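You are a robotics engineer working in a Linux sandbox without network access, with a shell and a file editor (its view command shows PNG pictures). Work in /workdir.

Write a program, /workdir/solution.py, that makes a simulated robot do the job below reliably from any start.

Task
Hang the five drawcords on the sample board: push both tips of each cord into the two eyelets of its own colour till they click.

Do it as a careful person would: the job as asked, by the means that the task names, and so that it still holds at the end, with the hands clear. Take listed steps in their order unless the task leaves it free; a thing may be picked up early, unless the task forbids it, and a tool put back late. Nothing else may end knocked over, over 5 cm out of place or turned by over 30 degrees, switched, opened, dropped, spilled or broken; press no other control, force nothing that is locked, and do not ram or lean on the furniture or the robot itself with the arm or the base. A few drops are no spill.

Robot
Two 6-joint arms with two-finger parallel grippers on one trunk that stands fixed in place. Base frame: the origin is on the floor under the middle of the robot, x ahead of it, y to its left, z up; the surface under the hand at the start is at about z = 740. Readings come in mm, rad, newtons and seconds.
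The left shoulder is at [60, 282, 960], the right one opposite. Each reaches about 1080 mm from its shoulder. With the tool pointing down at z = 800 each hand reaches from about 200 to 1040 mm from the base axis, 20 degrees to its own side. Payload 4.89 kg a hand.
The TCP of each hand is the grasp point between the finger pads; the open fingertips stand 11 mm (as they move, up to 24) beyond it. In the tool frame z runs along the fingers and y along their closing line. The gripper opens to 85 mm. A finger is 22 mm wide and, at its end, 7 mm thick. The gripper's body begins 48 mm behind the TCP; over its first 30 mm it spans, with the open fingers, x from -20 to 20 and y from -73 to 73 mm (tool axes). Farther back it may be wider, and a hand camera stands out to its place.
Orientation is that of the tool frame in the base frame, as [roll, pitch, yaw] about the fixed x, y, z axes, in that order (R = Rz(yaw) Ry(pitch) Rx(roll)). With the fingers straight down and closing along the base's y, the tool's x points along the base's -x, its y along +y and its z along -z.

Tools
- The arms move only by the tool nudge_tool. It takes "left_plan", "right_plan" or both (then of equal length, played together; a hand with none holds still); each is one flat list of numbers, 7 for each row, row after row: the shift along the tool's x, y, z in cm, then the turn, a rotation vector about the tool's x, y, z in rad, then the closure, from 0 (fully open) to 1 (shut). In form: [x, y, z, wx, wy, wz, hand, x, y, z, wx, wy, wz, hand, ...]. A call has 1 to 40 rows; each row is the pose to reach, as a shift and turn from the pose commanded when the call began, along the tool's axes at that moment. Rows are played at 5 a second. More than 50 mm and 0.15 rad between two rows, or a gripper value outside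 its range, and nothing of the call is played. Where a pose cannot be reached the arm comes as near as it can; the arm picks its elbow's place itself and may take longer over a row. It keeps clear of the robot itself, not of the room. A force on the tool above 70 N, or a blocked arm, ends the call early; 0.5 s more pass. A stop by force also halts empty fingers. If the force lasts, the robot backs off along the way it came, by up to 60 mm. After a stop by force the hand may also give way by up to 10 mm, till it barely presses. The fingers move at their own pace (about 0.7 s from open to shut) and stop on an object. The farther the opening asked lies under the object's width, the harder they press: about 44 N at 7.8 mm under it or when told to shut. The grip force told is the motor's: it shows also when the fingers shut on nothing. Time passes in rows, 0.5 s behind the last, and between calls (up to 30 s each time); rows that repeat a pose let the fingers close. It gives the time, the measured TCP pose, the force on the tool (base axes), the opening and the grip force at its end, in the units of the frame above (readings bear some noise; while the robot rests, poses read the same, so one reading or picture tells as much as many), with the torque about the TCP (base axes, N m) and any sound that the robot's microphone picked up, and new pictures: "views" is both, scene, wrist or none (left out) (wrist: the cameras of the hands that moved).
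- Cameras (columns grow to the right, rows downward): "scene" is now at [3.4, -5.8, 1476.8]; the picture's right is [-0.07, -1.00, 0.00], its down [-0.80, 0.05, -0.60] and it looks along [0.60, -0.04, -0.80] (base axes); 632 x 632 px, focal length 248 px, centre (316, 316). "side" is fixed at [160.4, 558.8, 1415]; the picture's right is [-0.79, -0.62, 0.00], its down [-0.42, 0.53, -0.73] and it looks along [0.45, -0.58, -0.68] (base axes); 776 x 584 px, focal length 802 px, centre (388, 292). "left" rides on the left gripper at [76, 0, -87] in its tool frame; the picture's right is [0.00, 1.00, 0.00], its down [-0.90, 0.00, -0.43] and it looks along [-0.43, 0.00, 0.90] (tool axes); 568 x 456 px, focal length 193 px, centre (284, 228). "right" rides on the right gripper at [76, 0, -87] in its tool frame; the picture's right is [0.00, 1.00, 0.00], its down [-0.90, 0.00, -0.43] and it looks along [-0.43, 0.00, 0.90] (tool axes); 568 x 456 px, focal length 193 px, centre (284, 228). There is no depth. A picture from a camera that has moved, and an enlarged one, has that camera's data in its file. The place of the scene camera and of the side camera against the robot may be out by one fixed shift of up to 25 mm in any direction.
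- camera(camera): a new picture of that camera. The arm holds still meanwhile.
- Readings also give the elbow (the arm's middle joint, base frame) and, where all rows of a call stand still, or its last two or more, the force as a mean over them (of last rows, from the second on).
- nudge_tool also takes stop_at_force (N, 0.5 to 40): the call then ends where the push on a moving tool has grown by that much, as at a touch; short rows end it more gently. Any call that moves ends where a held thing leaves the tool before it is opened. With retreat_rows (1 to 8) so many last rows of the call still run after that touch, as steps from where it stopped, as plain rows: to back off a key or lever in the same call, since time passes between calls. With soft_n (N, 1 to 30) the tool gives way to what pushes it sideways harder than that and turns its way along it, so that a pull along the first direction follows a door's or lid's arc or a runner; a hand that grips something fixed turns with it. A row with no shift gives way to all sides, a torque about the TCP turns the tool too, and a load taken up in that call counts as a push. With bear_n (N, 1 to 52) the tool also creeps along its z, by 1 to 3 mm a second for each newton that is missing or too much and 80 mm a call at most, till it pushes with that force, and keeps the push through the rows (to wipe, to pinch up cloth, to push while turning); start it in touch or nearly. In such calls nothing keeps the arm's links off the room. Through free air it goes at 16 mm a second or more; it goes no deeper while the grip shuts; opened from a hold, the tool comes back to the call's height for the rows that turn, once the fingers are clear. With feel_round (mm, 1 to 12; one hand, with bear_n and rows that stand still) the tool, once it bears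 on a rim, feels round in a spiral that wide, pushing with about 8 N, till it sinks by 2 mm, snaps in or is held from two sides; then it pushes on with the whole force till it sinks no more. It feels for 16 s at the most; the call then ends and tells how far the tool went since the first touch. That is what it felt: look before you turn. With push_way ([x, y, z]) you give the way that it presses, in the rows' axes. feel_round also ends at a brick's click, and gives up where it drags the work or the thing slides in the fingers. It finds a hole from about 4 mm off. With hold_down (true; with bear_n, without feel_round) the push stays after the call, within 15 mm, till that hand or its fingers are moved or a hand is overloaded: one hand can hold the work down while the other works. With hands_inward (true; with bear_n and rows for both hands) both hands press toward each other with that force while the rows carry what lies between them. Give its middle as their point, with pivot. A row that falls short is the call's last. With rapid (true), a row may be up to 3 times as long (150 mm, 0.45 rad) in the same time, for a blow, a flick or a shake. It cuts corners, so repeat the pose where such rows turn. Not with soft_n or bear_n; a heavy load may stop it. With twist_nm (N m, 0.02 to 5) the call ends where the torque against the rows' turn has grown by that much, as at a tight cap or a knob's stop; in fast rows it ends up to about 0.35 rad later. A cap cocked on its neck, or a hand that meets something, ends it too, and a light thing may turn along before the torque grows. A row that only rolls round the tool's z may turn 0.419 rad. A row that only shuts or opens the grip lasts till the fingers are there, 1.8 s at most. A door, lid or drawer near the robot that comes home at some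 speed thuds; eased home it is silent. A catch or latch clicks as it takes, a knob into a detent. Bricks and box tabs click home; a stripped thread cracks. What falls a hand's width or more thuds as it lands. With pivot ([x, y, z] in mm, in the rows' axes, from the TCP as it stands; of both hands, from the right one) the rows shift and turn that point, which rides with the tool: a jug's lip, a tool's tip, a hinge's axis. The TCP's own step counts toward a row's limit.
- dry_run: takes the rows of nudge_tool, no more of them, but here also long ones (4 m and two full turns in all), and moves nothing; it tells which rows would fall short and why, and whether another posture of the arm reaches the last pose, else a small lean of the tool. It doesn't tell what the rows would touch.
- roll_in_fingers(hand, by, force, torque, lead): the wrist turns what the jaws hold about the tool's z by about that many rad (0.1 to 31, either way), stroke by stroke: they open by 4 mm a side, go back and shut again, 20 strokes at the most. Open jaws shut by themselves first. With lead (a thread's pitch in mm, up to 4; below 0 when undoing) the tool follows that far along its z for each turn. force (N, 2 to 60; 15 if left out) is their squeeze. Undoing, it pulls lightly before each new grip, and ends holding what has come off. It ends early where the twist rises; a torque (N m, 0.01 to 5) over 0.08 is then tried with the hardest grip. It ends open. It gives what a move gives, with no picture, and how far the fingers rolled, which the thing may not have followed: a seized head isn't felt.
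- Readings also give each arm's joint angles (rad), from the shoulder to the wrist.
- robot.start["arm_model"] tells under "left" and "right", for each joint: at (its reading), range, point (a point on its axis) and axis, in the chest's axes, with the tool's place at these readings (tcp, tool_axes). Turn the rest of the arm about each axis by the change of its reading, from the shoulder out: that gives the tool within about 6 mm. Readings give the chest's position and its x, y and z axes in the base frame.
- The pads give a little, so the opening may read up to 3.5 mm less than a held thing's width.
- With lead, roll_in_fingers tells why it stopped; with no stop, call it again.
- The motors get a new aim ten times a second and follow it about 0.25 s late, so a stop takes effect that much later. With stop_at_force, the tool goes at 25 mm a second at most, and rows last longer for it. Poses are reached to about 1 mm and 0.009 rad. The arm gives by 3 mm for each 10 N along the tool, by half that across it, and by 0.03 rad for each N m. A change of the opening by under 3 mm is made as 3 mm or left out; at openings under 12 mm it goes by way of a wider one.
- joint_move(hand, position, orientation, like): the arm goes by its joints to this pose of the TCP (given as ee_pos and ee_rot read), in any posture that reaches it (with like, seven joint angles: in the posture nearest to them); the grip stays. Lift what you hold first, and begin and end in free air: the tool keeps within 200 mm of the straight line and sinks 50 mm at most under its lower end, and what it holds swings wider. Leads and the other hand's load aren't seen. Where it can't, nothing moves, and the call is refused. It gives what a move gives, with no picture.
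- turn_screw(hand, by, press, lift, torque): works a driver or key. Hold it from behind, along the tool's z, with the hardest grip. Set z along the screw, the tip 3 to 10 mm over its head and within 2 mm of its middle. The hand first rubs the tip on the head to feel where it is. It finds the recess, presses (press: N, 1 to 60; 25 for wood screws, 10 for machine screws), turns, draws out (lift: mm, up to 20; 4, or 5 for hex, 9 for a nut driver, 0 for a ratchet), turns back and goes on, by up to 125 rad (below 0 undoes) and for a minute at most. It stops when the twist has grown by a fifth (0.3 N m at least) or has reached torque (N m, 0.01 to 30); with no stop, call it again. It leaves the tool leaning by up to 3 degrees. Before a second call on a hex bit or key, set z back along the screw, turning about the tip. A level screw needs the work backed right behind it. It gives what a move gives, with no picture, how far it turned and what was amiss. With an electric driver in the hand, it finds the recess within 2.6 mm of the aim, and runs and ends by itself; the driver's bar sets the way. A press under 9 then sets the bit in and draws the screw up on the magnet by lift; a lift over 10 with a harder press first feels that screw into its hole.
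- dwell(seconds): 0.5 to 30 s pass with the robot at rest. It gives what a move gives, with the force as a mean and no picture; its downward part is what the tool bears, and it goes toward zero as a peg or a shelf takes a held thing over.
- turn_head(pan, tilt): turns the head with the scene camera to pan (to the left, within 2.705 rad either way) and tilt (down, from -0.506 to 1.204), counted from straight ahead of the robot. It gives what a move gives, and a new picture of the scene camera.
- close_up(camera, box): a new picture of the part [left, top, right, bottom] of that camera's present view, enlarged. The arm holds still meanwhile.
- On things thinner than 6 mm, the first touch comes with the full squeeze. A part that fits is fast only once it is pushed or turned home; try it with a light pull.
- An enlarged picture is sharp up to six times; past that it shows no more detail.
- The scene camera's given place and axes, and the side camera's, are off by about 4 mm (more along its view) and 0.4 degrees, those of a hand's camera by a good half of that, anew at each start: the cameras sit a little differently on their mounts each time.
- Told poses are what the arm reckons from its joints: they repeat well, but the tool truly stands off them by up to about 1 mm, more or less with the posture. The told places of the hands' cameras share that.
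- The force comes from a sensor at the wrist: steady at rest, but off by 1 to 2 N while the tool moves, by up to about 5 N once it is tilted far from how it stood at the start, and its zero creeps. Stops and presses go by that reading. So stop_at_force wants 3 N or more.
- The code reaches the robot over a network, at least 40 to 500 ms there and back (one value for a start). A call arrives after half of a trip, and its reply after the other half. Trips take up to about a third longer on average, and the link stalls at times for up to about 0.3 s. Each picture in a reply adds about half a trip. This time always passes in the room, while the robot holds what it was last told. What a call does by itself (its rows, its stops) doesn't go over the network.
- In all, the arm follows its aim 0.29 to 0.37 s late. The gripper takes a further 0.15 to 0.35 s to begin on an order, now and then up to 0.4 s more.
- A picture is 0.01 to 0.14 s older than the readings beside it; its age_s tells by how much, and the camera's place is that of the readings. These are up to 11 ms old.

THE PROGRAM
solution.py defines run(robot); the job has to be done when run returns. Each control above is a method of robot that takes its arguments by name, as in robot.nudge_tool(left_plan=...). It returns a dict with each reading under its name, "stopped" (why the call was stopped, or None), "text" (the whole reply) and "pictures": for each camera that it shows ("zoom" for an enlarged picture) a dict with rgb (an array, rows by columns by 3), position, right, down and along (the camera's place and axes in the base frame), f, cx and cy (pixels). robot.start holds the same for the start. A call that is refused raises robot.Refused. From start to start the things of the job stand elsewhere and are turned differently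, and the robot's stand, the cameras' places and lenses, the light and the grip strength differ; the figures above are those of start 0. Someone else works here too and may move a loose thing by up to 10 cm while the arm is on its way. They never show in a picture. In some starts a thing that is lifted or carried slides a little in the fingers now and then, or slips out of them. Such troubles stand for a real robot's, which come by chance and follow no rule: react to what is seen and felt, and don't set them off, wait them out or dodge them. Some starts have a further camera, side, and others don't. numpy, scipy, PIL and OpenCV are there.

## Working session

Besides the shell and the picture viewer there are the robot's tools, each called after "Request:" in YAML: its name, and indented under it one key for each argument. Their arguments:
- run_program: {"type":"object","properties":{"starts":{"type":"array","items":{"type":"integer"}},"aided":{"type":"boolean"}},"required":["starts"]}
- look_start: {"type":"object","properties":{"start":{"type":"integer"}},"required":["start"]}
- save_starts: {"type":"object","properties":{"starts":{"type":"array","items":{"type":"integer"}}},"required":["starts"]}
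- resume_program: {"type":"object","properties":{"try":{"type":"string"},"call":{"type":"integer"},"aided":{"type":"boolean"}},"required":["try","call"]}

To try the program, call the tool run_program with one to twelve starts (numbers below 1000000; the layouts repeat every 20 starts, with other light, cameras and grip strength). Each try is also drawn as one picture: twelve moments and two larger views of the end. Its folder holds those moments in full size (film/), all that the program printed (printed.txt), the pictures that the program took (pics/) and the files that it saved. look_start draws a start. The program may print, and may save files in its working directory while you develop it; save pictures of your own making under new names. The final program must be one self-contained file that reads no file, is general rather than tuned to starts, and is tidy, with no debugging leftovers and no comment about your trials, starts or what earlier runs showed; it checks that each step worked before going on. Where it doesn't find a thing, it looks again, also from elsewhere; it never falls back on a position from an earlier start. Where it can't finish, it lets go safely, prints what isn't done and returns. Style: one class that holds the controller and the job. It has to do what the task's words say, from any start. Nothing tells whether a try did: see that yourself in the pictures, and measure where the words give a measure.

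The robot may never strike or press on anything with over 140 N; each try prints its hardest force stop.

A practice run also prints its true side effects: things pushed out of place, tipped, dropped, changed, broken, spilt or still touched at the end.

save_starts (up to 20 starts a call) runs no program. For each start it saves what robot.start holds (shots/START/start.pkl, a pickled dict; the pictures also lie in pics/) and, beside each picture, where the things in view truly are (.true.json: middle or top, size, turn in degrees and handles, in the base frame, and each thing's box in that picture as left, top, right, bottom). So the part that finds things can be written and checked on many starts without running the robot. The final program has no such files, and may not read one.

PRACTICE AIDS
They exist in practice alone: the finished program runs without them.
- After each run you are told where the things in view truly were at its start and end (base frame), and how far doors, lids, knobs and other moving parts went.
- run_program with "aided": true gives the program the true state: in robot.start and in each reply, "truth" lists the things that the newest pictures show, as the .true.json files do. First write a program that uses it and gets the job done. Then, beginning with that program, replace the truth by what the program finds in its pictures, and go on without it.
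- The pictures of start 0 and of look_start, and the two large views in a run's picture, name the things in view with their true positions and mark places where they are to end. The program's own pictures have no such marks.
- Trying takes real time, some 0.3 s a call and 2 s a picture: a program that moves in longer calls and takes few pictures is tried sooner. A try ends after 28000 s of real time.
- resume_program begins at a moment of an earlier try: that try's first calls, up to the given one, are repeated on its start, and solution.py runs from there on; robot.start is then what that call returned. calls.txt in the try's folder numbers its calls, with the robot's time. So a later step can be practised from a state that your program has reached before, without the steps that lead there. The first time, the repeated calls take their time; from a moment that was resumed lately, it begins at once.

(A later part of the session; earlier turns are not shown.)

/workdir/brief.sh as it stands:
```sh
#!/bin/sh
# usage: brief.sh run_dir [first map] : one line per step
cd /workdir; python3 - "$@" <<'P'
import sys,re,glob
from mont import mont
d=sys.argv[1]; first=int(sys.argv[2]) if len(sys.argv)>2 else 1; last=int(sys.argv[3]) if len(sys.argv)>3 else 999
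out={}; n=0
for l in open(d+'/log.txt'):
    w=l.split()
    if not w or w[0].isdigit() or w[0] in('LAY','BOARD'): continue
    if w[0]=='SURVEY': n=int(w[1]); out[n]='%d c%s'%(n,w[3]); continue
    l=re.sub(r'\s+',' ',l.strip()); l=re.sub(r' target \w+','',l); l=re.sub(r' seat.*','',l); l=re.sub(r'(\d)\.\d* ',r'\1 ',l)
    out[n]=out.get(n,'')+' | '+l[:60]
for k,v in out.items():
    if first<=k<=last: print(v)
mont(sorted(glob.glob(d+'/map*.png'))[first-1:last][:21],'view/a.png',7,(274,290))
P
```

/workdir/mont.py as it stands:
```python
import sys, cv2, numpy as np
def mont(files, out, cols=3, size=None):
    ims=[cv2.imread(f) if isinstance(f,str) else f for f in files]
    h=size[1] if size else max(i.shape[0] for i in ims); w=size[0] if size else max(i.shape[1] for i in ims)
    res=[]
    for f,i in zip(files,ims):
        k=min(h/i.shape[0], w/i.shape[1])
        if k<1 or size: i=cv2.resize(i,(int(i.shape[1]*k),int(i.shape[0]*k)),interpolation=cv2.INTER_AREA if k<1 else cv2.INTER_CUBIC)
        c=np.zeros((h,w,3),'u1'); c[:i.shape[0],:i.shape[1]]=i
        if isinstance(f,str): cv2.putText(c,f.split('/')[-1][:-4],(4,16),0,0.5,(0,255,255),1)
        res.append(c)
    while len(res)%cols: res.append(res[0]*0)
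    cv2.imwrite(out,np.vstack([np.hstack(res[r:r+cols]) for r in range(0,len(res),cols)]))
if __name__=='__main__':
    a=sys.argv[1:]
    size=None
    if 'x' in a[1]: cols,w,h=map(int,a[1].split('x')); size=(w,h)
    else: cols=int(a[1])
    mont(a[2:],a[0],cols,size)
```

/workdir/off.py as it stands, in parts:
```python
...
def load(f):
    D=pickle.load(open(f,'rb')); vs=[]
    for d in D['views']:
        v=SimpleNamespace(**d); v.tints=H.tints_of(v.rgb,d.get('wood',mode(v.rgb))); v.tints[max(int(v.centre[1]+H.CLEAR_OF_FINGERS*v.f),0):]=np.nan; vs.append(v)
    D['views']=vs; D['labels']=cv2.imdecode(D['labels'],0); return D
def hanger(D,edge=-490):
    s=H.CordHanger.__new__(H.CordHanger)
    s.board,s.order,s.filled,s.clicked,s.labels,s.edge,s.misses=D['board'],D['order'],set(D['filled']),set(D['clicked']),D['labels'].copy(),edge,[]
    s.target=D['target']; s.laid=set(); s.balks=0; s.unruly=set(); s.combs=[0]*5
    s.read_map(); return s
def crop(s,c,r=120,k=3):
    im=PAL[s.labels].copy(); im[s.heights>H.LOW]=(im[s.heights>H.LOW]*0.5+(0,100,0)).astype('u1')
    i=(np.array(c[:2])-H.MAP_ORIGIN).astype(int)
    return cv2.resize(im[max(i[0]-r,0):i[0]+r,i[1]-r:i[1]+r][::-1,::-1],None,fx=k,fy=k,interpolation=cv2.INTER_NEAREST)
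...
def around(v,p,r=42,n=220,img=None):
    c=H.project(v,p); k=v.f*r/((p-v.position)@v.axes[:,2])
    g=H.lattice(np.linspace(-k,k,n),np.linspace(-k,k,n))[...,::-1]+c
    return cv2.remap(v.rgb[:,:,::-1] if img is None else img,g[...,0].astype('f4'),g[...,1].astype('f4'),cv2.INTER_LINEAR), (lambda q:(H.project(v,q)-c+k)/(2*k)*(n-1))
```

Request:
run_program:
  starts: [200,201,202,203,204,205,206,207,209,210,311,355]
  aided: true

```text
start 200: the program ran to its end; ended at 476 s after 231 calls; force stops 0; side effects: none; picture: runs/067_start200/film.png
truly, at the start (base frame, mm): red drawcord middle [566.0, 104.0, 743.0]; red cord tip middle [655.0, 109.0, 746.0], turned -101.0 degrees; red cord tip middle [647.0, 68.0, 746.0], turned -101.0 degrees; yellow drawcord middle [564.0, 246.0, 743.0]; yellow cord tip middle [654.0, 247.0, 746.0], turned -106.0 degrees; yellow cord tip middle [643.0, 207.0, 746.0], turned -106.0 degrees; blue drawcord middle [496.0, -127.0, 743.0]; blue cord tip middle [574.0, -85.0, 746.0], turned -75.0 degrees; blue cord tip middle [585.0, -125.0, 746.0], turned -75.0 degrees; white drawcord middle [560.0, -23.0, 743.0]; white cord tip middle [640.0, 15.0, 746.0], turned -78.0 degrees; white cord tip middle [649.0, -26.0, 746.0], turned -78.0 degrees; black drawcord middle [573.0, -237.0, 743.0]; black cord tip middle [656.0, -204.0, 746.0], turned -82.0 degrees; black cord tip middle [662.0, -245.0, 746.0], turned -82.0 degrees; large lock spring middle [500.0, 290.0, 763.0], turned -90.0 degrees
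truly, at the end (base frame, mm): red drawcord middle [598.0, 153.0, 780.0]; red cord tip middle [683.0, 172.0, 792.0], turned -90.0 degrees; red cord tip middle [684.0, 132.0, 792.0], turned -90.0 degrees; yellow drawcord middle [599.0, 68.0, 779.0]; yellow cord tip middle [684.0, 92.0, 792.0], turned -90.0 degrees; yellow cord tip middle [684.0, 52.0, 792.0], turned -90.0 degrees; blue drawcord middle [599.0, -6.0, 780.0]; blue cord tip middle [684.0, 12.0, 792.0], turned -90.0 degrees; blue cord tip middle [684.0, -28.0, 792.0], turned -90.0 degrees; white drawcord middle [599.0, -85.0, 781.0]; white cord tip middle [684.0, -68.0, 792.0], turned -90.0 degrees; white cord tip middle [684.0, -108.0, 792.0], turned -90.0 degrees; black drawcord middle [599.0, -166.0, 780.0]; black cord tip middle [684.0, -148.0, 792.0], turned -90.0 degrees; black cord tip middle [684.0, -188.0, 792.0], turned -90.0 degrees; large lock spring middle [500.0, 290.0, 763.0], turned -90.0 degrees
All five cords are hung.
surveys 13 clock 474.5

start 201: the program ran to its end; ended at 483 s after 269 calls; force stops 0; side effects: none; picture: runs/067_start201/film.png
truly, at the start (base frame, mm): red drawcord middle [509.0, 51.0, 743.0]; red cord tip middle [583.0, 101.0, 746.0], turned -70.0 degrees; red cord tip middle [597.0, 62.0, 746.0], turned -70.0 degrees; yellow drawcord middle [569.0, 149.0, 743.0]; yellow cord tip middle [658.0, 154.0, 746.0], turned -100.0 degrees; yellow cord tip middle [650.0, 113.0, 746.0], turned -100.0 degrees; blue drawcord middle [487.0, -63.0, 743.0]; blue cord tip middle [576.0, -63.0, 746.0], turned -104.0 degrees; blue cord tip middle [566.0, -104.0, 746.0], turned -104.0 degrees; white drawcord middle [577.0, -87.0, 746.0];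 white cord tip middle [663.0, -85.0, 746.0], turned -99.0 degrees; white cord tip middle [656.0, -126.0, 746.0], turned -99.0 degrees; black drawcord middle [634.0, -270.0, 743.0]; black cord tip middle [718.0, -241.0, 746.0], turned -84.0 degrees; black cord tip middle [722.0, -283.0, 746.0], turned -84.0 degrees; large lock housing middle [685.0, 374.0, 766.0], turned -90.0 degrees
truly, at the end (base frame, mm): red drawcord middle [599.0, 152.0, 780.0]; red cord tip middle [684.0, 172.0, 792.0], turned -90.0 degrees; red cord tip middle [684.0, 132.0, 792.0], turned -90.0 degrees; yellow drawcord middle [599.0, 73.0, 780.0]; yellow cord tip middle [684.0, 92.0, 792.0], turned -90.0 degrees; yellow cord tip middle [684.0, 52.0, 792.0], turned -90.0 degrees; blue drawcord middle [599.0, -7.0, 779.0]; blue cord tip middle [684.0, 12.0, 792.0], turned -90.0 degrees; blue cord tip middle [684.0, -28.0, 792.0], turned -90.0 degrees; white drawcord middle [600.0, -82.0, 782.0]; white cord tip middle [684.0, -68.0, 792.0], turned -90.0 degrees; white cord tip middle [684.0, -108.0, 792.0], turned -89.0 degrees; black drawcord middle [599.0, -167.0, 781.0]; black cord tip middle [684.0, -148.0, 792.0], turned -90.0 degrees; black cord tip middle [684.0, -188.0, 792.0], turned -89.0 degrees; large lock spring middle [500.0, 290.0, 763.0], turned -90.0 degrees
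All five cords are hung.
surveys 15 clock 482.3

start 202: the program ran to its end; ended at 481 s after 268 calls; force stops 0; side effects: none; picture: runs/067_start202/film.png
truly, at the start (base frame, mm): red drawcord middle [550.0, 111.0, 743.0]; red cord tip middle [639.0, 100.0, 746.0], turned -111.0 degrees; red cord tip middle [624.0, 61.0, 746.0], turned -111.0 degrees; yellow drawcord middle [511.0, 201.0, 743.0]; yellow cord tip middle [594.0, 233.0, 746.0], turned -83.0 degrees; yellow cord tip middle [599.0, 191.0, 746.0], turned -83.0 degrees; blue drawcord middle [537.0, -86.0, 743.0]; blue cord tip middle [626.0, -83.0, 746.0], turned -102.0 degrees; blue cord tip middle [617.0, -124.0, 746.0], turned -102.0 degrees; white drawcord middle [568.0, -9.0, 743.0]; white cord tip middle [653.0, 17.0, 746.0], turned -87.0 degrees; white cord tip middle [655.0, -25.0, 746.0], turned -87.0 degrees; black drawcord middle [653.0, -286.0, 743.0]; black cord tip middle [721.0, -229.0, 746.0], turned -63.0 degrees; black cord tip middle [740.0, -266.0, 746.0], turned -63.0 degrees; large lock spring middle [500.0, 290.0, 763.0], turned -90.0 degrees
truly, at the end (base frame, mm): red drawcord middle [599.0, 153.0, 780.0]; red cord tip middle [684.0, 172.0, 792.0], turned -90.0 degrees; red cord tip middle [684.0, 132.0, 792.0], turned -90.0 degrees; yellow drawcord middle [599.0, 73.0, 779.0]; yellow cord tip middle [684.0, 92.0, 792.0], turned -90.0 degrees; yellow cord tip middle [684.0, 52.0, 792.0], turned -90.0 degrees; blue drawcord middle [599.0, -7.0, 778.0]; blue cord tip middle [683.0, 12.0, 792.0], turned -90.0 degrees; blue cord tip middle [684.0, -28.0, 792.0], turned -90.0 degrees; white drawcord middle [599.0, -85.0, 778.0]; white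 cord tip middle [684.0, -68.0, 792.0], turned -90.0 degrees; white cord tip middle [684.0, -108.0, 792.0], turned -90.0 degrees; black drawcord middle [599.0, -166.0, 781.0]; black cord tip middle [684.0, -148.0, 792.0], turned -90.0 degrees; black cord tip middle [683.0, -188.0, 792.0], turned -90.0 degrees; large lock spring middle [500.0, 290.0, 763.0], turned -90.0 degrees
All five cords are hung.
surveys 15 clock 480.5

start 203: the program ran to its end; ended at 502 s after 268 calls; force stops 0; side effects: none; picture: runs/067_start203/film.png
truly, at the start (base frame, mm): red drawcord middle [558.0, 44.0, 743.0]; red cord tip middle [621.0, 106.0, 746.0], turned -59.0 degrees; red cord tip middle [642.0, 70.0, 746.0], turned -59.0 degrees; yellow drawcord middle [555.0, 236.0, 743.0]; yellow cord tip middle [644.0, 222.0, 746.0], turned -117.0 degrees; yellow cord tip middle [626.0, 185.0, 746.0], turned -116.0 degrees; blue drawcord middle [580.0, -129.0, 743.0]; blue cord tip middle [644.0, -67.0, 746.0], turned -60.0 degrees; blue cord tip middle [665.0, -103.0, 746.0], turned -60.0 degrees; white drawcord middle [496.0, -31.0, 743.0]; white cord tip middle [580.0, -2.0, 746.0], turned -84.0 degrees; white cord tip middle [584.0, -44.0, 746.0], turned -84.0 degrees; black drawcord middle [560.0, -204.0, 743.0]; black cord tip middle [636.0, -157.0, 746.0], turned -72.0 degrees; black cord tip middle [649.0, -197.0, 746.0], turned -72.0 degrees; large lock spring middle [500.0, 290.0, 763.0], turned -90.0 degrees
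truly, at the end (base frame, mm): red drawcord middle [599.0, 153.0, 780.0]; red cord tip middle [684.0, 172.0, 792.0], turned -90.0 degrees; red cord tip middle [684.0, 132.0, 792.0], turned -90.0 degrees; yellow drawcord middle [599.0, 68.0, 780.0]; yellow cord tip middle [684.0, 92.0, 792.0], turned -90.0 degrees; yellow cord tip middle [684.0, 52.0, 792.0], turned -90.0 degrees; blue drawcord middle [598.0, -6.0, 780.0]; blue cord tip middle [684.0, 12.0, 792.0], turned -90.0 degrees; blue cord tip middle [684.0, -28.0, 792.0], turned -90.0 degrees; white drawcord middle [599.0, -86.0, 779.0]; white cord tip middle [683.0, -68.0, 792.0], turned -90.0 degrees; white cord tip middle [684.0, -108.0, 792.0], turned -90.0 degrees; black drawcord middle [599.0, -166.0, 779.0]; black cord tip middle [684.0, -148.0, 792.0], turned -90.0 degrees; black cord tip middle [684.0, -188.0, 792.0], turned -90.0 degrees; large lock spring middle [496.0, 294.0, 763.0], turned -92.0 degrees
All five cords are hung.
surveys 15 clock 501.2

start 204: the program ran to its end; ended at 539 s after 302 calls; force stops 0; side effects: none; picture: runs/067_start204/film.png
truly, at the start (base frame, mm): red drawcord middle [514.0, 31.0, 743.0]; red cord tip middle [579.0, 90.0, 746.0], turned -64.0 degrees; red cord tip middle [602.0, 52.0, 746.0], turned -63.0 degrees; yellow drawcord middle [635.0, 208.0, 743.0]; yellow cord tip middle [704.0, 264.0, 746.0], turned -65.0 degrees; yellow cord tip middle [722.0, 225.0, 746.0], turned -65.0 degrees; blue drawcord middle [575.0, -93.0, 743.0]; blue cord tip middle [663.0, -75.0, 746.0], turned -93.0 degrees; blue cord tip middle [661.0, -117.0, 746.0], turned -93.0 degrees; white drawcord middle [494.0, 12.0, 745.0]; white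 cord tip middle [586.0, 11.0, 746.0], turned -104.0 degrees; white cord tip middle [569.0, -34.0, 746.0], turned -105.0 degrees; black drawcord middle [458.0, -212.0, 743.0]; black cord tip middle [525.0, -153.0, 746.0], turned -62.0 degrees; black cord tip middle [545.0, -190.0, 746.0], turned -62.0 degrees; large lock housing middle [685.0, 374.0, 766.0], turned -90.0 degrees
truly, at the end (base frame, mm): red drawcord middle [599.0, 152.0, 780.0]; red cord tip middle [684.0, 172.0, 792.0], turned -90.0 degrees; red cord tip middle [684.0, 132.0, 792.0], turned -90.0 degrees; yellow drawcord middle [599.0, 73.0, 778.0]; yellow cord tip middle [684.0, 92.0, 792.0], turned -90.0 degrees; yellow cord tip middle [684.0, 52.0, 792.0], turned -90.0 degrees; blue drawcord middle [599.0, -6.0, 780.0]; blue cord tip middle [684.0, 12.0, 792.0], turned -90.0 degrees; blue cord tip middle [684.0, -28.0, 792.0], turned -90.0 degrees; white drawcord middle [599.0, -87.0, 779.0]; white cord tip middle [684.0, -68.0, 792.0], turned -90.0 degrees; white cord tip middle [684.0, -108.0, 792.0], turned -90.0 degrees; black drawcord middle [599.0, -167.0, 780.0]; black cord tip middle [684.0, -148.0, 792.0], turned -90.0 degrees; black cord tip middle [684.0, -188.0, 792.0], turned -89.0 degrees; spring rack middle [500.0, 347.0, 750.0], turned -90.0 degrees
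All five cords are hung.
surveys 17 clock 538.4

start 205: the program ran to its end; ended at 630 s after 306 calls; force stops 0; side effects: none; picture: runs/067_start205/film.png
truly, at the start (base frame, mm): red drawcord middle [503.0, 46.0, 747.0]; red cord tip middle [588.0, 34.0, 746.0], turned 91.0 degrees; red cord tip middle [579.0, 16.0, 747.0], turned 59.0 degrees; yellow drawcord middle [563.0, 165.0, 744.0]; yellow cord tip middle [647.0, 181.0, 746.0], turned -93.0 degrees; yellow cord tip middle [649.0, 162.0, 746.0], turned -78.0 degrees; blue drawcord middle [521.0, -106.0, 743.0]; blue cord tip middle [600.0, -65.0, 746.0], turned -76.0 degrees; blue cord tip middle [610.0, -105.0, 746.0], turned -76.0 degrees; white drawcord middle [567.0, 116.0, 745.0]; white cord tip middle [644.0, 79.0, 746.0], turned -130.0 degrees; white cord tip middle [631.0, 58.0, 746.0], turned -119.0 degrees; black drawcord middle [545.0, -241.0, 743.0]; black cord tip middle [629.0, -214.0, 746.0], turned -85.0 degrees; black cord tip middle [632.0, -256.0, 746.0], turned -85.0 degrees; spring rack middle [500.0, 347.0, 750.0], turned -90.0 degrees
truly, at the end (base frame, mm): red drawcord middle [598.0, 152.0, 786.0]; red cord tip middle [684.0, 132.0, 792.0], turned 91.0 degrees; red cord tip middle [683.0, 172.0, 792.0], turned 90.0 degrees; yellow drawcord middle [599.0, 72.0, 778.0]; yellow cord tip middle [684.0, 92.0, 792.0], turned -90.0 degrees; yellow cord tip middle [684.0, 52.0, 792.0], turned -90.0 degrees; blue drawcord middle [599.0, -7.0, 780.0]; blue cord tip middle [684.0, 12.0, 792.0], turned -90.0 degrees; blue cord tip middle [684.0, -28.0, 792.0], turned -90.0 degrees; white drawcord middle [599.0, -85.0, 780.0]; white cord tip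 middle [684.0, -68.0, 792.0], turned -90.0 degrees; white cord tip middle [684.0, -108.0, 792.0], turned -89.0 degrees; black drawcord middle [599.0, -166.0, 778.0]; black cord tip middle [684.0, -148.0, 792.0], turned -90.0 degrees; black cord tip middle [684.0, -188.0, 792.0], turned -89.0 degrees; large lock spring middle [500.0, 366.0, 763.0], turned -90.0 degrees
Setback: the tip did not click into its eyelet
All five cords are hung.
surveys 16 clock 629.3

start 206: the program ran to its end; ended at 618 s after 288 calls; force stops 0; side effects: none; picture: runs/067_start206/film.png
truly, at the start (base frame, mm): red drawcord middle [491.0, 39.0, 743.0]; red cord tip middle [562.0, 92.0, 746.0], turned -67.0 degrees; red cord tip middle [579.0, 53.0, 746.0], turned -67.0 degrees; yellow drawcord middle [549.0, 212.0, 743.0]; yellow cord tip middle [635.0, 233.0, 746.0], turned -90.0 degrees; yellow cord tip middle [635.0, 191.0, 746.0], turned -90.0 degrees; blue drawcord middle [584.0, -92.0, 743.0]; blue cord tip middle [669.0, -85.0, 746.0], turned -101.0 degrees; blue cord tip middle [669.0, -126.0, 746.0], turned -100.0 degrees; white drawcord middle [513.0, -23.0, 743.0]; white cord tip middle [599.0, -3.0, 746.0], turned -88.0 degrees; white cord tip middle [596.0, -24.0, 746.0], turned -75.0 degrees; black drawcord middle [550.0, -217.0, 743.0]; black cord tip middle [639.0, -213.0, 746.0], turned -101.0 degrees; black cord tip middle [631.0, -254.0, 746.0], turned -101.0 degrees; spring rack middle [500.0, 347.0, 750.0], turned -90.0 degrees
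truly, at the end (base frame, mm): red drawcord middle [599.0, 153.0, 780.0]; red cord tip middle [684.0, 172.0, 792.0], turned -90.0 degrees; red cord tip middle [684.0, 132.0, 792.0], turned -90.0 degrees; yellow drawcord middle [599.0, 73.0, 778.0]; yellow cord tip middle [684.0, 92.0, 792.0], turned -90.0 degrees; yellow cord tip middle [684.0, 52.0, 792.0], turned -90.0 degrees; blue drawcord middle [599.0, -6.0, 778.0]; blue cord tip middle [684.0, 12.0, 792.0], turned -90.0 degrees; blue cord tip middle [684.0, -28.0, 792.0], turned -90.0 degrees; white drawcord middle [599.0, -86.0, 781.0]; white cord tip middle [684.0, -68.0, 792.0], turned -90.0 degrees; white cord tip middle [684.0, -108.0, 792.0], turned -90.0 degrees; black drawcord middle [599.0, -166.0, 778.0]; black cord tip middle [684.0, -148.0, 792.0], turned -90.0 degrees; black cord tip middle [684.0, -188.0, 792.0], turned -90.0 degrees; spring rack middle [500.0, 347.0, 750.0], turned -90.0 degrees
All five cords are hung.
surveys 16 clock 616.7

start 207: the program ran to its end; ended at 709 s after 365 calls; force stops 0; side effects: none; picture: runs/067_start207/film.png
truly, at the start (base frame, mm): red drawcord middle [482.0, 103.0, 745.0]; red cord tip middle [568.0, 105.0, 746.0], turned -105.0 degrees; red cord tip middle [564.0, 64.0, 746.0], turned -102.0 degrees; yellow drawcord middle [481.0, 161.0, 745.0]; yellow cord tip middle [566.0, 182.0, 746.0], turned -90.0 degrees; yellow cord tip middle [567.0, 151.0, 746.0], turned -83.0 degrees; blue drawcord middle [511.0, -57.0, 743.0]; blue cord tip middle [598.0, -74.0, 746.0], turned -115.0 degrees; blue cord tip middle [580.0, -112.0, 746.0], turned -115.0 degrees; white drawcord middle [550.0, 77.0, 744.0]; white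 cord tip middle [641.0, 74.0, 746.0], turned -112.0 degrees; white cord tip middle [625.0, 35.0, 746.0], turned -112.0 degrees; black drawcord middle [531.0, -226.0, 743.0]; black cord tip middle [617.0, -204.0, 746.0], turned -89.0 degrees; black cord tip middle [617.0, -246.0, 746.0], turned -89.0 degrees; large lock spring middle [500.0, 290.0, 763.0], turned -90.0 degrees
truly, at the end (base frame, mm): red drawcord middle [601.0, 146.0, 774.0]; red cord tip middle [684.0, 172.0, 792.0], turned -90.0 degrees; red cord tip middle [684.0, 132.0, 792.0], turned -89.0 degrees; yellow drawcord middle [599.0, 72.0, 780.0]; yellow cord tip middle [684.0, 92.0, 792.0], turned -90.0 degrees; yellow cord tip middle [684.0, 52.0, 792.0], turned -90.0 degrees; blue drawcord middle [599.0, -5.0, 778.0]; blue cord tip middle [684.0, 12.0, 792.0], turned -90.0 degrees; blue cord tip middle [684.0, -28.0, 792.0], turned -90.0 degrees; white drawcord middle [600.0, -97.0, 780.0]; white cord tip middle [684.0, -68.0, 792.0], turned -90.0 degrees; white cord tip middle [684.0, -108.0, 792.0], turned -90.0 degrees; black drawcord middle [599.0, -166.0, 780.0]; black cord tip middle [684.0, -148.0, 792.0], turned -90.0 degrees; black cord tip middle [684.0, -188.0, 792.0], turned -89.0 degrees; large lock spring middle [500.0, 290.0, 763.0], turned -90.0 degrees
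All five cords are hung.
surveys 19 clock 708.0

start 209: the program ran to its end; ended at 700 s after 346 calls; force stops 0; side effects: none; picture: runs/067_start209/film.png
truly, at the start (base frame, mm): red drawcord middle [523.0, 102.0, 743.0]; red cord tip middle [612.0, 103.0, 746.0], turned -103.0 degrees; red cord tip middle [603.0, 62.0, 746.0], turned -103.0 degrees; yellow drawcord middle [501.0, 194.0, 743.0]; yellow cord tip middle [590.0, 186.0, 746.0], turned -109.0 degrees; yellow cord tip middle [576.0, 147.0, 746.0], turned -109.0 degrees; blue drawcord middle [469.0, -50.0, 744.0]; blue cord tip middle [558.0, -59.0, 746.0], turned -109.0 degrees; blue cord tip middle [547.0, -88.0, 747.0], turned -102.0 degrees; white drawcord middle [556.0, -21.0, 743.0]; white cord tip middle [645.0, -17.0, 746.0], turned -101.0 degrees; white cord tip middle [637.0, -58.0, 746.0], turned -101.0 degrees; black drawcord middle [533.0, -103.0, 743.0]; black cord tip middle [625.0, -122.0, 746.0], turned -114.0 degrees; black cord tip middle [593.0, -168.0, 746.0], turned -121.0 degrees; large lock spring middle [500.0, 290.0, 763.0], turned -90.0 degrees
truly, at the end (base frame, mm): red drawcord middle [599.0, 153.0, 780.0]; red cord tip middle [684.0, 172.0, 792.0], turned -90.0 degrees; red cord tip middle [684.0, 132.0, 792.0], turned -89.0 degrees; yellow drawcord middle [599.0, 72.0, 780.0]; yellow cord tip middle [684.0, 92.0, 792.0], turned -90.0 degrees; yellow cord tip middle [684.0, 52.0, 792.0], turned -89.0 degrees; blue drawcord middle [599.0, -6.0, 780.0]; blue cord tip middle [684.0, 12.0, 792.0], turned -90.0 degrees; blue cord tip middle [684.0, -27.0, 792.0], turned -90.0 degrees; white drawcord middle [602.0, -92.0, 774.0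]; white cord tip middle [684.0, -68.0, 792.0], turned -90.0 degrees; white cord tip middle [684.0, -108.0, 792.0], turned -89.0 degrees; black drawcord middle [599.0, -167.0, 779.0]; black cord tip middle [684.0, -148.0, 792.0], turned -90.0 degrees; black cord tip middle [684.0, -188.0, 792.0], turned -89.0 degrees; large lock spring middle [500.0, 290.0, 763.0], turned -90.0 degrees
All five cords are hung.
surveys 18 clock 699.1

start 210: the program ran to its end; ended at 624 s after 287 calls; force stops 0; side effects: none; picture: runs/067_start210/film.png
truly, at the start (base frame, mm): red drawcord middle [496.0, 76.0, 743.0]; red cord tip middle [578.0, 111.0, 746.0], turned -81.0 degrees; red cord tip middle [584.0, 69.0, 746.0], turned -81.0 degrees; yellow drawcord middle [532.0, 138.0, 743.0]; yellow cord tip middle [598.0, 188.0, 746.0], turned -55.0 degrees; yellow cord tip middle [622.0, 153.0, 746.0], turned -55.0 degrees; blue drawcord middle [508.0, -94.0, 743.0]; blue cord tip middle [594.0, -71.0, 746.0], turned -89.0 degrees; blue cord tip middle [595.0, -113.0, 746.0], turned -89.0 degrees; white drawcord middle [570.0, -25.0, 743.0]; white cord tip middle [657.0, -6.0, 746.0], turned -91.0 degrees; white cord tip middle [656.0, -48.0, 746.0], turned -91.0 degrees; black drawcord middle [554.0, -211.0, 743.0]; black cord tip middle [642.0, -200.0, 746.0], turned -96.0 degrees; black cord tip middle [637.0, -242.0, 746.0], turned -96.0 degrees; large lock spring middle [500.0, 290.0, 763.0], turned -90.0 degrees
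truly, at the end (base frame, mm): red drawcord middle [599.0, 153.0, 779.0]; red cord tip middle [684.0, 172.0, 792.0], turned -90.0 degrees; red cord tip middle [684.0, 132.0, 792.0], turned -90.0 degrees; yellow drawcord middle [601.0, 88.0, 781.0]; yellow cord tip middle [683.0, 92.0, 792.0], turned -90.0 degrees; yellow cord tip middle [684.0, 52.0, 792.0], turned -90.0 degrees; blue drawcord middle [599.0, -7.0, 779.0]; blue cord tip middle [683.0, 12.0, 792.0], turned -90.0 degrees; blue cord tip middle [684.0, -28.0, 792.0], turned -90.0 degrees; white drawcord middle [599.0, -86.0, 781.0]; white cord tip middle [684.0, -68.0, 792.0], turned -90.0 degrees; white cord tip middle [684.0, -108.0, 792.0], turned -90.0 degrees; black drawcord middle [599.0, -166.0, 778.0]; black cord tip middle [684.0, -148.0, 792.0], turned -90.0 degrees; black cord tip middle [684.0, -188.0, 792.0], turned -90.0 degrees; large lock spring middle [500.0, 290.0, 763.0], turned -90.0 degrees
All five cords are hung.
surveys 16 clock 622.5

start 311: the program ran to its end; ended at 820 s after 468 calls; force stops 0; side effects: none; picture: runs/067_start311/film.png
truly, at the start (base frame, mm): red drawcord middle [622.0, 106.0, 743.0]; red cord tip middle [712.0, 94.0, 746.0], turned -121.0 degrees; red cord tip middle [691.0, 58.0, 746.0], turned -121.0 degrees; yellow drawcord middle [563.0, 161.0, 743.0]; yellow cord tip middle [650.0, 180.0, 746.0], turned -91.0 degrees; yellow cord tip middle [649.0, 138.0, 746.0], turned -91.0 degrees; blue drawcord middle [884.0, -64.0, 755.0]; blue cord tip middle [854.0, -70.0, 752.0], turned -69.0 degrees; white drawcord middle [630.0, -37.0, 743.0]; white cord tip middle [713.0, -69.0, 746.0], turned -125.0 degrees; white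 cord tip middle [689.0, -104.0, 746.0], turned -125.0 degrees; black drawcord middle [510.0, -155.0, 743.0]; black cord tip middle [599.0, -148.0, 746.0], turned -98.0 degrees; black cord tip middle [593.0, -189.0, 746.0], turned -98.0 degrees; large lock spring middle [550.0, 290.0, 763.0], turned -90.0 degrees; spring rack middle [550.0, 347.0, 750.0], turned -90.0 degrees
truly, at the end (base frame, mm): red drawcord middle [651.0, 140.0, 780.0]; red cord tip middle [734.0, 172.0, 792.0], turned -90.0 degrees; red cord tip middle [734.0, 132.0, 792.0], turned -90.0 degrees; yellow drawcord middle [649.0, 74.0, 779.0]; yellow cord tip middle [734.0, 92.0, 792.0], turned -90.0 degrees; yellow cord tip middle [734.0, 53.0, 792.0], turned -91.0 degrees; blue drawcord middle [671.0, -20.0, 772.0]; blue cord tip middle [734.0, 12.0, 792.0], turned -90.0 degrees; blue cord tip middle [734.0, -28.0, 792.0], turned 90.0 degrees; white drawcord middle [649.0, -86.0, 779.0]; white cord tip middle [734.0, -68.0, 792.0], turned -90.0 degrees; white cord tip middle [734.0, -108.0, 792.0], turned -90.0 degrees; black drawcord middle [649.0, -165.0, 781.0]; black cord tip middle [734.0, -148.0, 792.0], turned -90.0 degrees; black cord tip middle [734.0, -188.0, 792.0], turned -90.0 degrees; large lock spring middle [550.0, 290.0, 763.0], turned -90.0 degrees
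Setback: the fingers did not come down on the table
Setback: the fingers did not come down on the table
All five cords are hung.
surveys 22 clock 819.7

start 355: the program ran to its end; ended at 678 s after 384 calls; force stops 0; side effects: none; picture: runs/067_start355/film.png
truly, at the start (base frame, mm): red drawcord middle [489.0, 52.0, 743.0]; red cord tip middle [571.0, 86.0, 746.0], turned -81.0 degrees; red cord tip middle [577.0, 45.0, 746.0], turned -81.0 degrees; yellow drawcord middle [497.0, 161.0, 743.0]; yellow cord tip middle [568.0, 214.0, 746.0], turned -67.0 degrees; yellow cord tip middle [585.0, 175.0, 746.0], turned -67.0 degrees; blue drawcord middle [501.0, -95.0, 743.0]; blue cord tip middle [588.0, -73.0, 746.0], turned -90.0 degrees; blue cord tip middle [588.0, -115.0, 746.0], turned -90.0 degrees; white drawcord middle [929.0, -96.0, 761.0]; white cord tip middle [962.0, -68.0, 746.0], turned 34.0 degrees; white cord tip middle [969.0, -43.0, 747.0], turned 33.0 degrees; black drawcord middle [540.0, -207.0, 743.0]; black cord tip middle [628.0, -218.0, 746.0], turned -111.0 degrees; black cord tip middle [613.0, -258.0, 746.0], turned -111.0 degrees; large lock housing middle [685.0, 374.0, 766.0], turned -90.0 degrees
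truly, at the end (base frame, mm): red drawcord middle [599.0, 153.0, 780.0]; red cord tip middle [684.0, 172.0, 792.0], turned -90.0 degrees; red cord tip middle [684.0, 132.0, 792.0], turned -90.0 degrees; yellow drawcord middle [599.0, 73.0, 778.0]; yellow cord tip middle [684.0, 92.0, 792.0], turned -90.0 degrees; yellow cord tip middle [684.0, 52.0, 792.0], turned -90.0 degrees; blue drawcord middle [599.0, -6.0, 778.0]; blue cord tip middle [684.0, 12.0, 792.0], turned -90.0 degrees; blue cord tip middle [684.0, -28.0, 792.0], turned -90.0 degrees; white drawcord middle [611.0, -67.0, 774.0]; white cord tip middle [684.0, -68.0, 792.0], turned 86.0 degrees; white cord tip middle [684.0, -108.0, 792.0], turned -92.0 degrees; black drawcord middle [599.0, -166.0, 780.0]; black cord tip middle [684.0, -148.0, 792.0], turned -90.0 degrees; black cord tip middle [684.0, -188.0, 792.0], turned -90.0 degrees; large lock spring middle [500.0, 290.0, 763.0], turned -90.0 degrees
All five cords are hung.
surveys 18 clock 677.4
```

```bash
cd /workdir; grep -A22 "SURVEY 1 " runs/067_start203/log.txt | cut -c1-170; python3 - <<'E'
from off import *
ims=[]
for n in (1,2):
    D=load(f'runs/067_start203/survey{n:02d}.pkl'); s=hanger(D); ims.append(crop(s,(520,280),110,3))
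    ims.append(around(D['views'][2],np.array([520,280,746.]),r=110,n=660)[0][::-1,::-1].copy())
mont(ims,'view/a.png',4,(480,480))
E
./brief.sh runs/067_start205 1 6 >/tmp/o; cut -c1-200 /tmp/o; python3 - <<'E'
from off import *
ims=[]
for n in (1,2):
    D=load(f'runs/067_start203/survey{n:02d}.pkl'); s=hanger(D); ims.append(crop(s,(520,280),110,3))
    ims.append(around(D['views'][2],np.array([520,280,746.]),r=110,n=660)[0][::-1,::-1].copy())
mont(ims,'view/a.png',4,(480,480))
E
```

```text
SURVEY 1 call 14 t 12.7 cpu 1.2 filled [] clicked 0 edge -501.0 {'red': 2413, 'yellow': 1997, 'blue': 2343, 'white': 2329, 'black': 2426}
  PICK left yellow [503.   247.     1.57] pinch target red
    15 19.0 r 17 [ 469.7 -329.6 1120.1   -0.    -0.    -0. ] err [-0.3  0.4  0.1] F [1.4, 0.1, -0.8] w 85.1   
    15 19.0 l 17 [503.9  246.3  880.3    1.57   0.01  -0.  ] err [ 0.9 -0.7  0.3] F [0.2, 0.4, 0.6] w 21.4   
    17 21.2 l 4 [502.   247.3  783.6    1.57  -0.    -0.  ] err [ 0.   0.3 -0.4] F [0.5, 0.0, 0.7] w 21.4   
    18 23.7 l 9 [502.5  247.6  764.3    1.57  -0.    -0.  ] err [0.5 0.6 6.3] F [0.2, -0.3, 1.3] w 21.4 {'stop_at_force': 4.0}  9 (left hand): the force on the tool chang
    19 24.6 l 1 [501.4  246.5  765.3    1.57   0.01   0.01] err [-0.6 -0.5  0. ] F [0.2, 0.3, 0.0] w 21.4   
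    20 26.2 l 1 [501.4  246.5  765.3    1.57   0.01   0.01] err [0. 0. 0.] F [0.3, 0.2, 0.0] w 3.6   
  LAY [ 319.74 -136.37  780.3    -3.15    0.      0.  ] 1.57
    22 34.9 l 40 [ 388.3   154.7  1089.1    -1.38    0.01    0.  ] err [-0.1  -1.25 -0.9 ] F [-0.3, -0.1, -0.2] w 3.3   
    23 39.7 l 20 [321.2  101.3  950.6   -3.14   0.01   0.01] err [ 0.6  -0.33  0.3 ] F [0.3, 0.3, 0.1] w 3.3   
    24 45.1 l 15 [ 319.5  -136.1   779.1    -3.14    0.     -0.  ] err [-0.24  0.27 -1.2 ] F [0.7, 0.7, -0.1] w 3.3   
    25 46.9 l 5 [ 319.5  -136.8   767.3    -3.14    0.     -0.  ] err [-0.24 -0.43  1.  ] F [0.1, 0.4, 0.2] w 3.3 {'stop_at_force': 4.0}  
    26 48.2 l 1 [ 319.5  -136.7   767.3    -3.14    0.      0.01] err [0.  0.1 0. ] F [0.6, 0.7, 0.4] w 21.1   
    27 49.8 l 4 [ 319.6  -136.6   879.5    -3.14    0.     -0.  ] err [ 0.1  0.1 -0.5] F [0.0, 0.2, -0.8] w 21.1   
    28 55.9 l 27 [ 552.9   162.2  1119.3    -0.01    0.26    0.  ] err [ 2.08 -0.6  -0.7 ] F [-0.2, -0.1, -0.8] w 21.1   
    28 55.9 r 27 [ 549.1  -177.3  1120.3    -0.01    0.25    0.  ] err [-0.5 -0.1  0.3] F [0.4, 0.4, 0.2] w 85.1   
    31 58.0 l 3 [ 550.6  162.3 1119.5   -0.    -0.1    0. ] err [-0.22 -0.5  -0.5 ] F [-0.1, 0.0, 1.1] w 21.1   
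    31 58.0 r 3 [ 549.6 -176.8 1119.4    0.    -0.1   -0. ] err [ 0.   0.4 -0.6] F [0.6, -0.3, -0.2] w 85.1   
SURVEY 2 call 33 t 58.0 cpu 1.1 filled [] clicked 0 edge -501.0 {'red': 2409, 'yellow': 1915, 'blue': 2330, 'white': 2439, 'black': 2477}
  PICK left red [614.08 103.57   0.52] tip target red
    34 62.1 r 8 [ 470.2 -330.3 1120.4    0.    -0.     0. ] err [ 0.2 -0.3  0.4] F [0.0, 0.5, -0.2] w 85.1   
    34 62.1 l 8 [615.1  102.8  880.8    0.52  -0.    -0.  ] err [ 1.02 -0.77  0.8 ] F [-0.3, 0.3, -0.2] w 21.1   
1 c14 | PICK left yellow [508 159 1.92] pinch
2 c33 | PICK left white [514 156 0.87] pinch
3 c51 | PICK left red [449 56 1.57] pinch
4 c70 | PICK left red [458 128 -3.34] tip | PLUG left 0 False t 31.3 | SETBACK the tip did not click into its eyelet
5 c103 | PICK left red [494 169 0.01] tip | SIGHT yaw 1 h 6 tilt 0 | PLUG left 0 True t 4.0
6 c127 | FREE red 0 [ -85 -128.] -59 | PICK left red [595 58 -1.03] tip | PLUG left 1 True t 4.3
```

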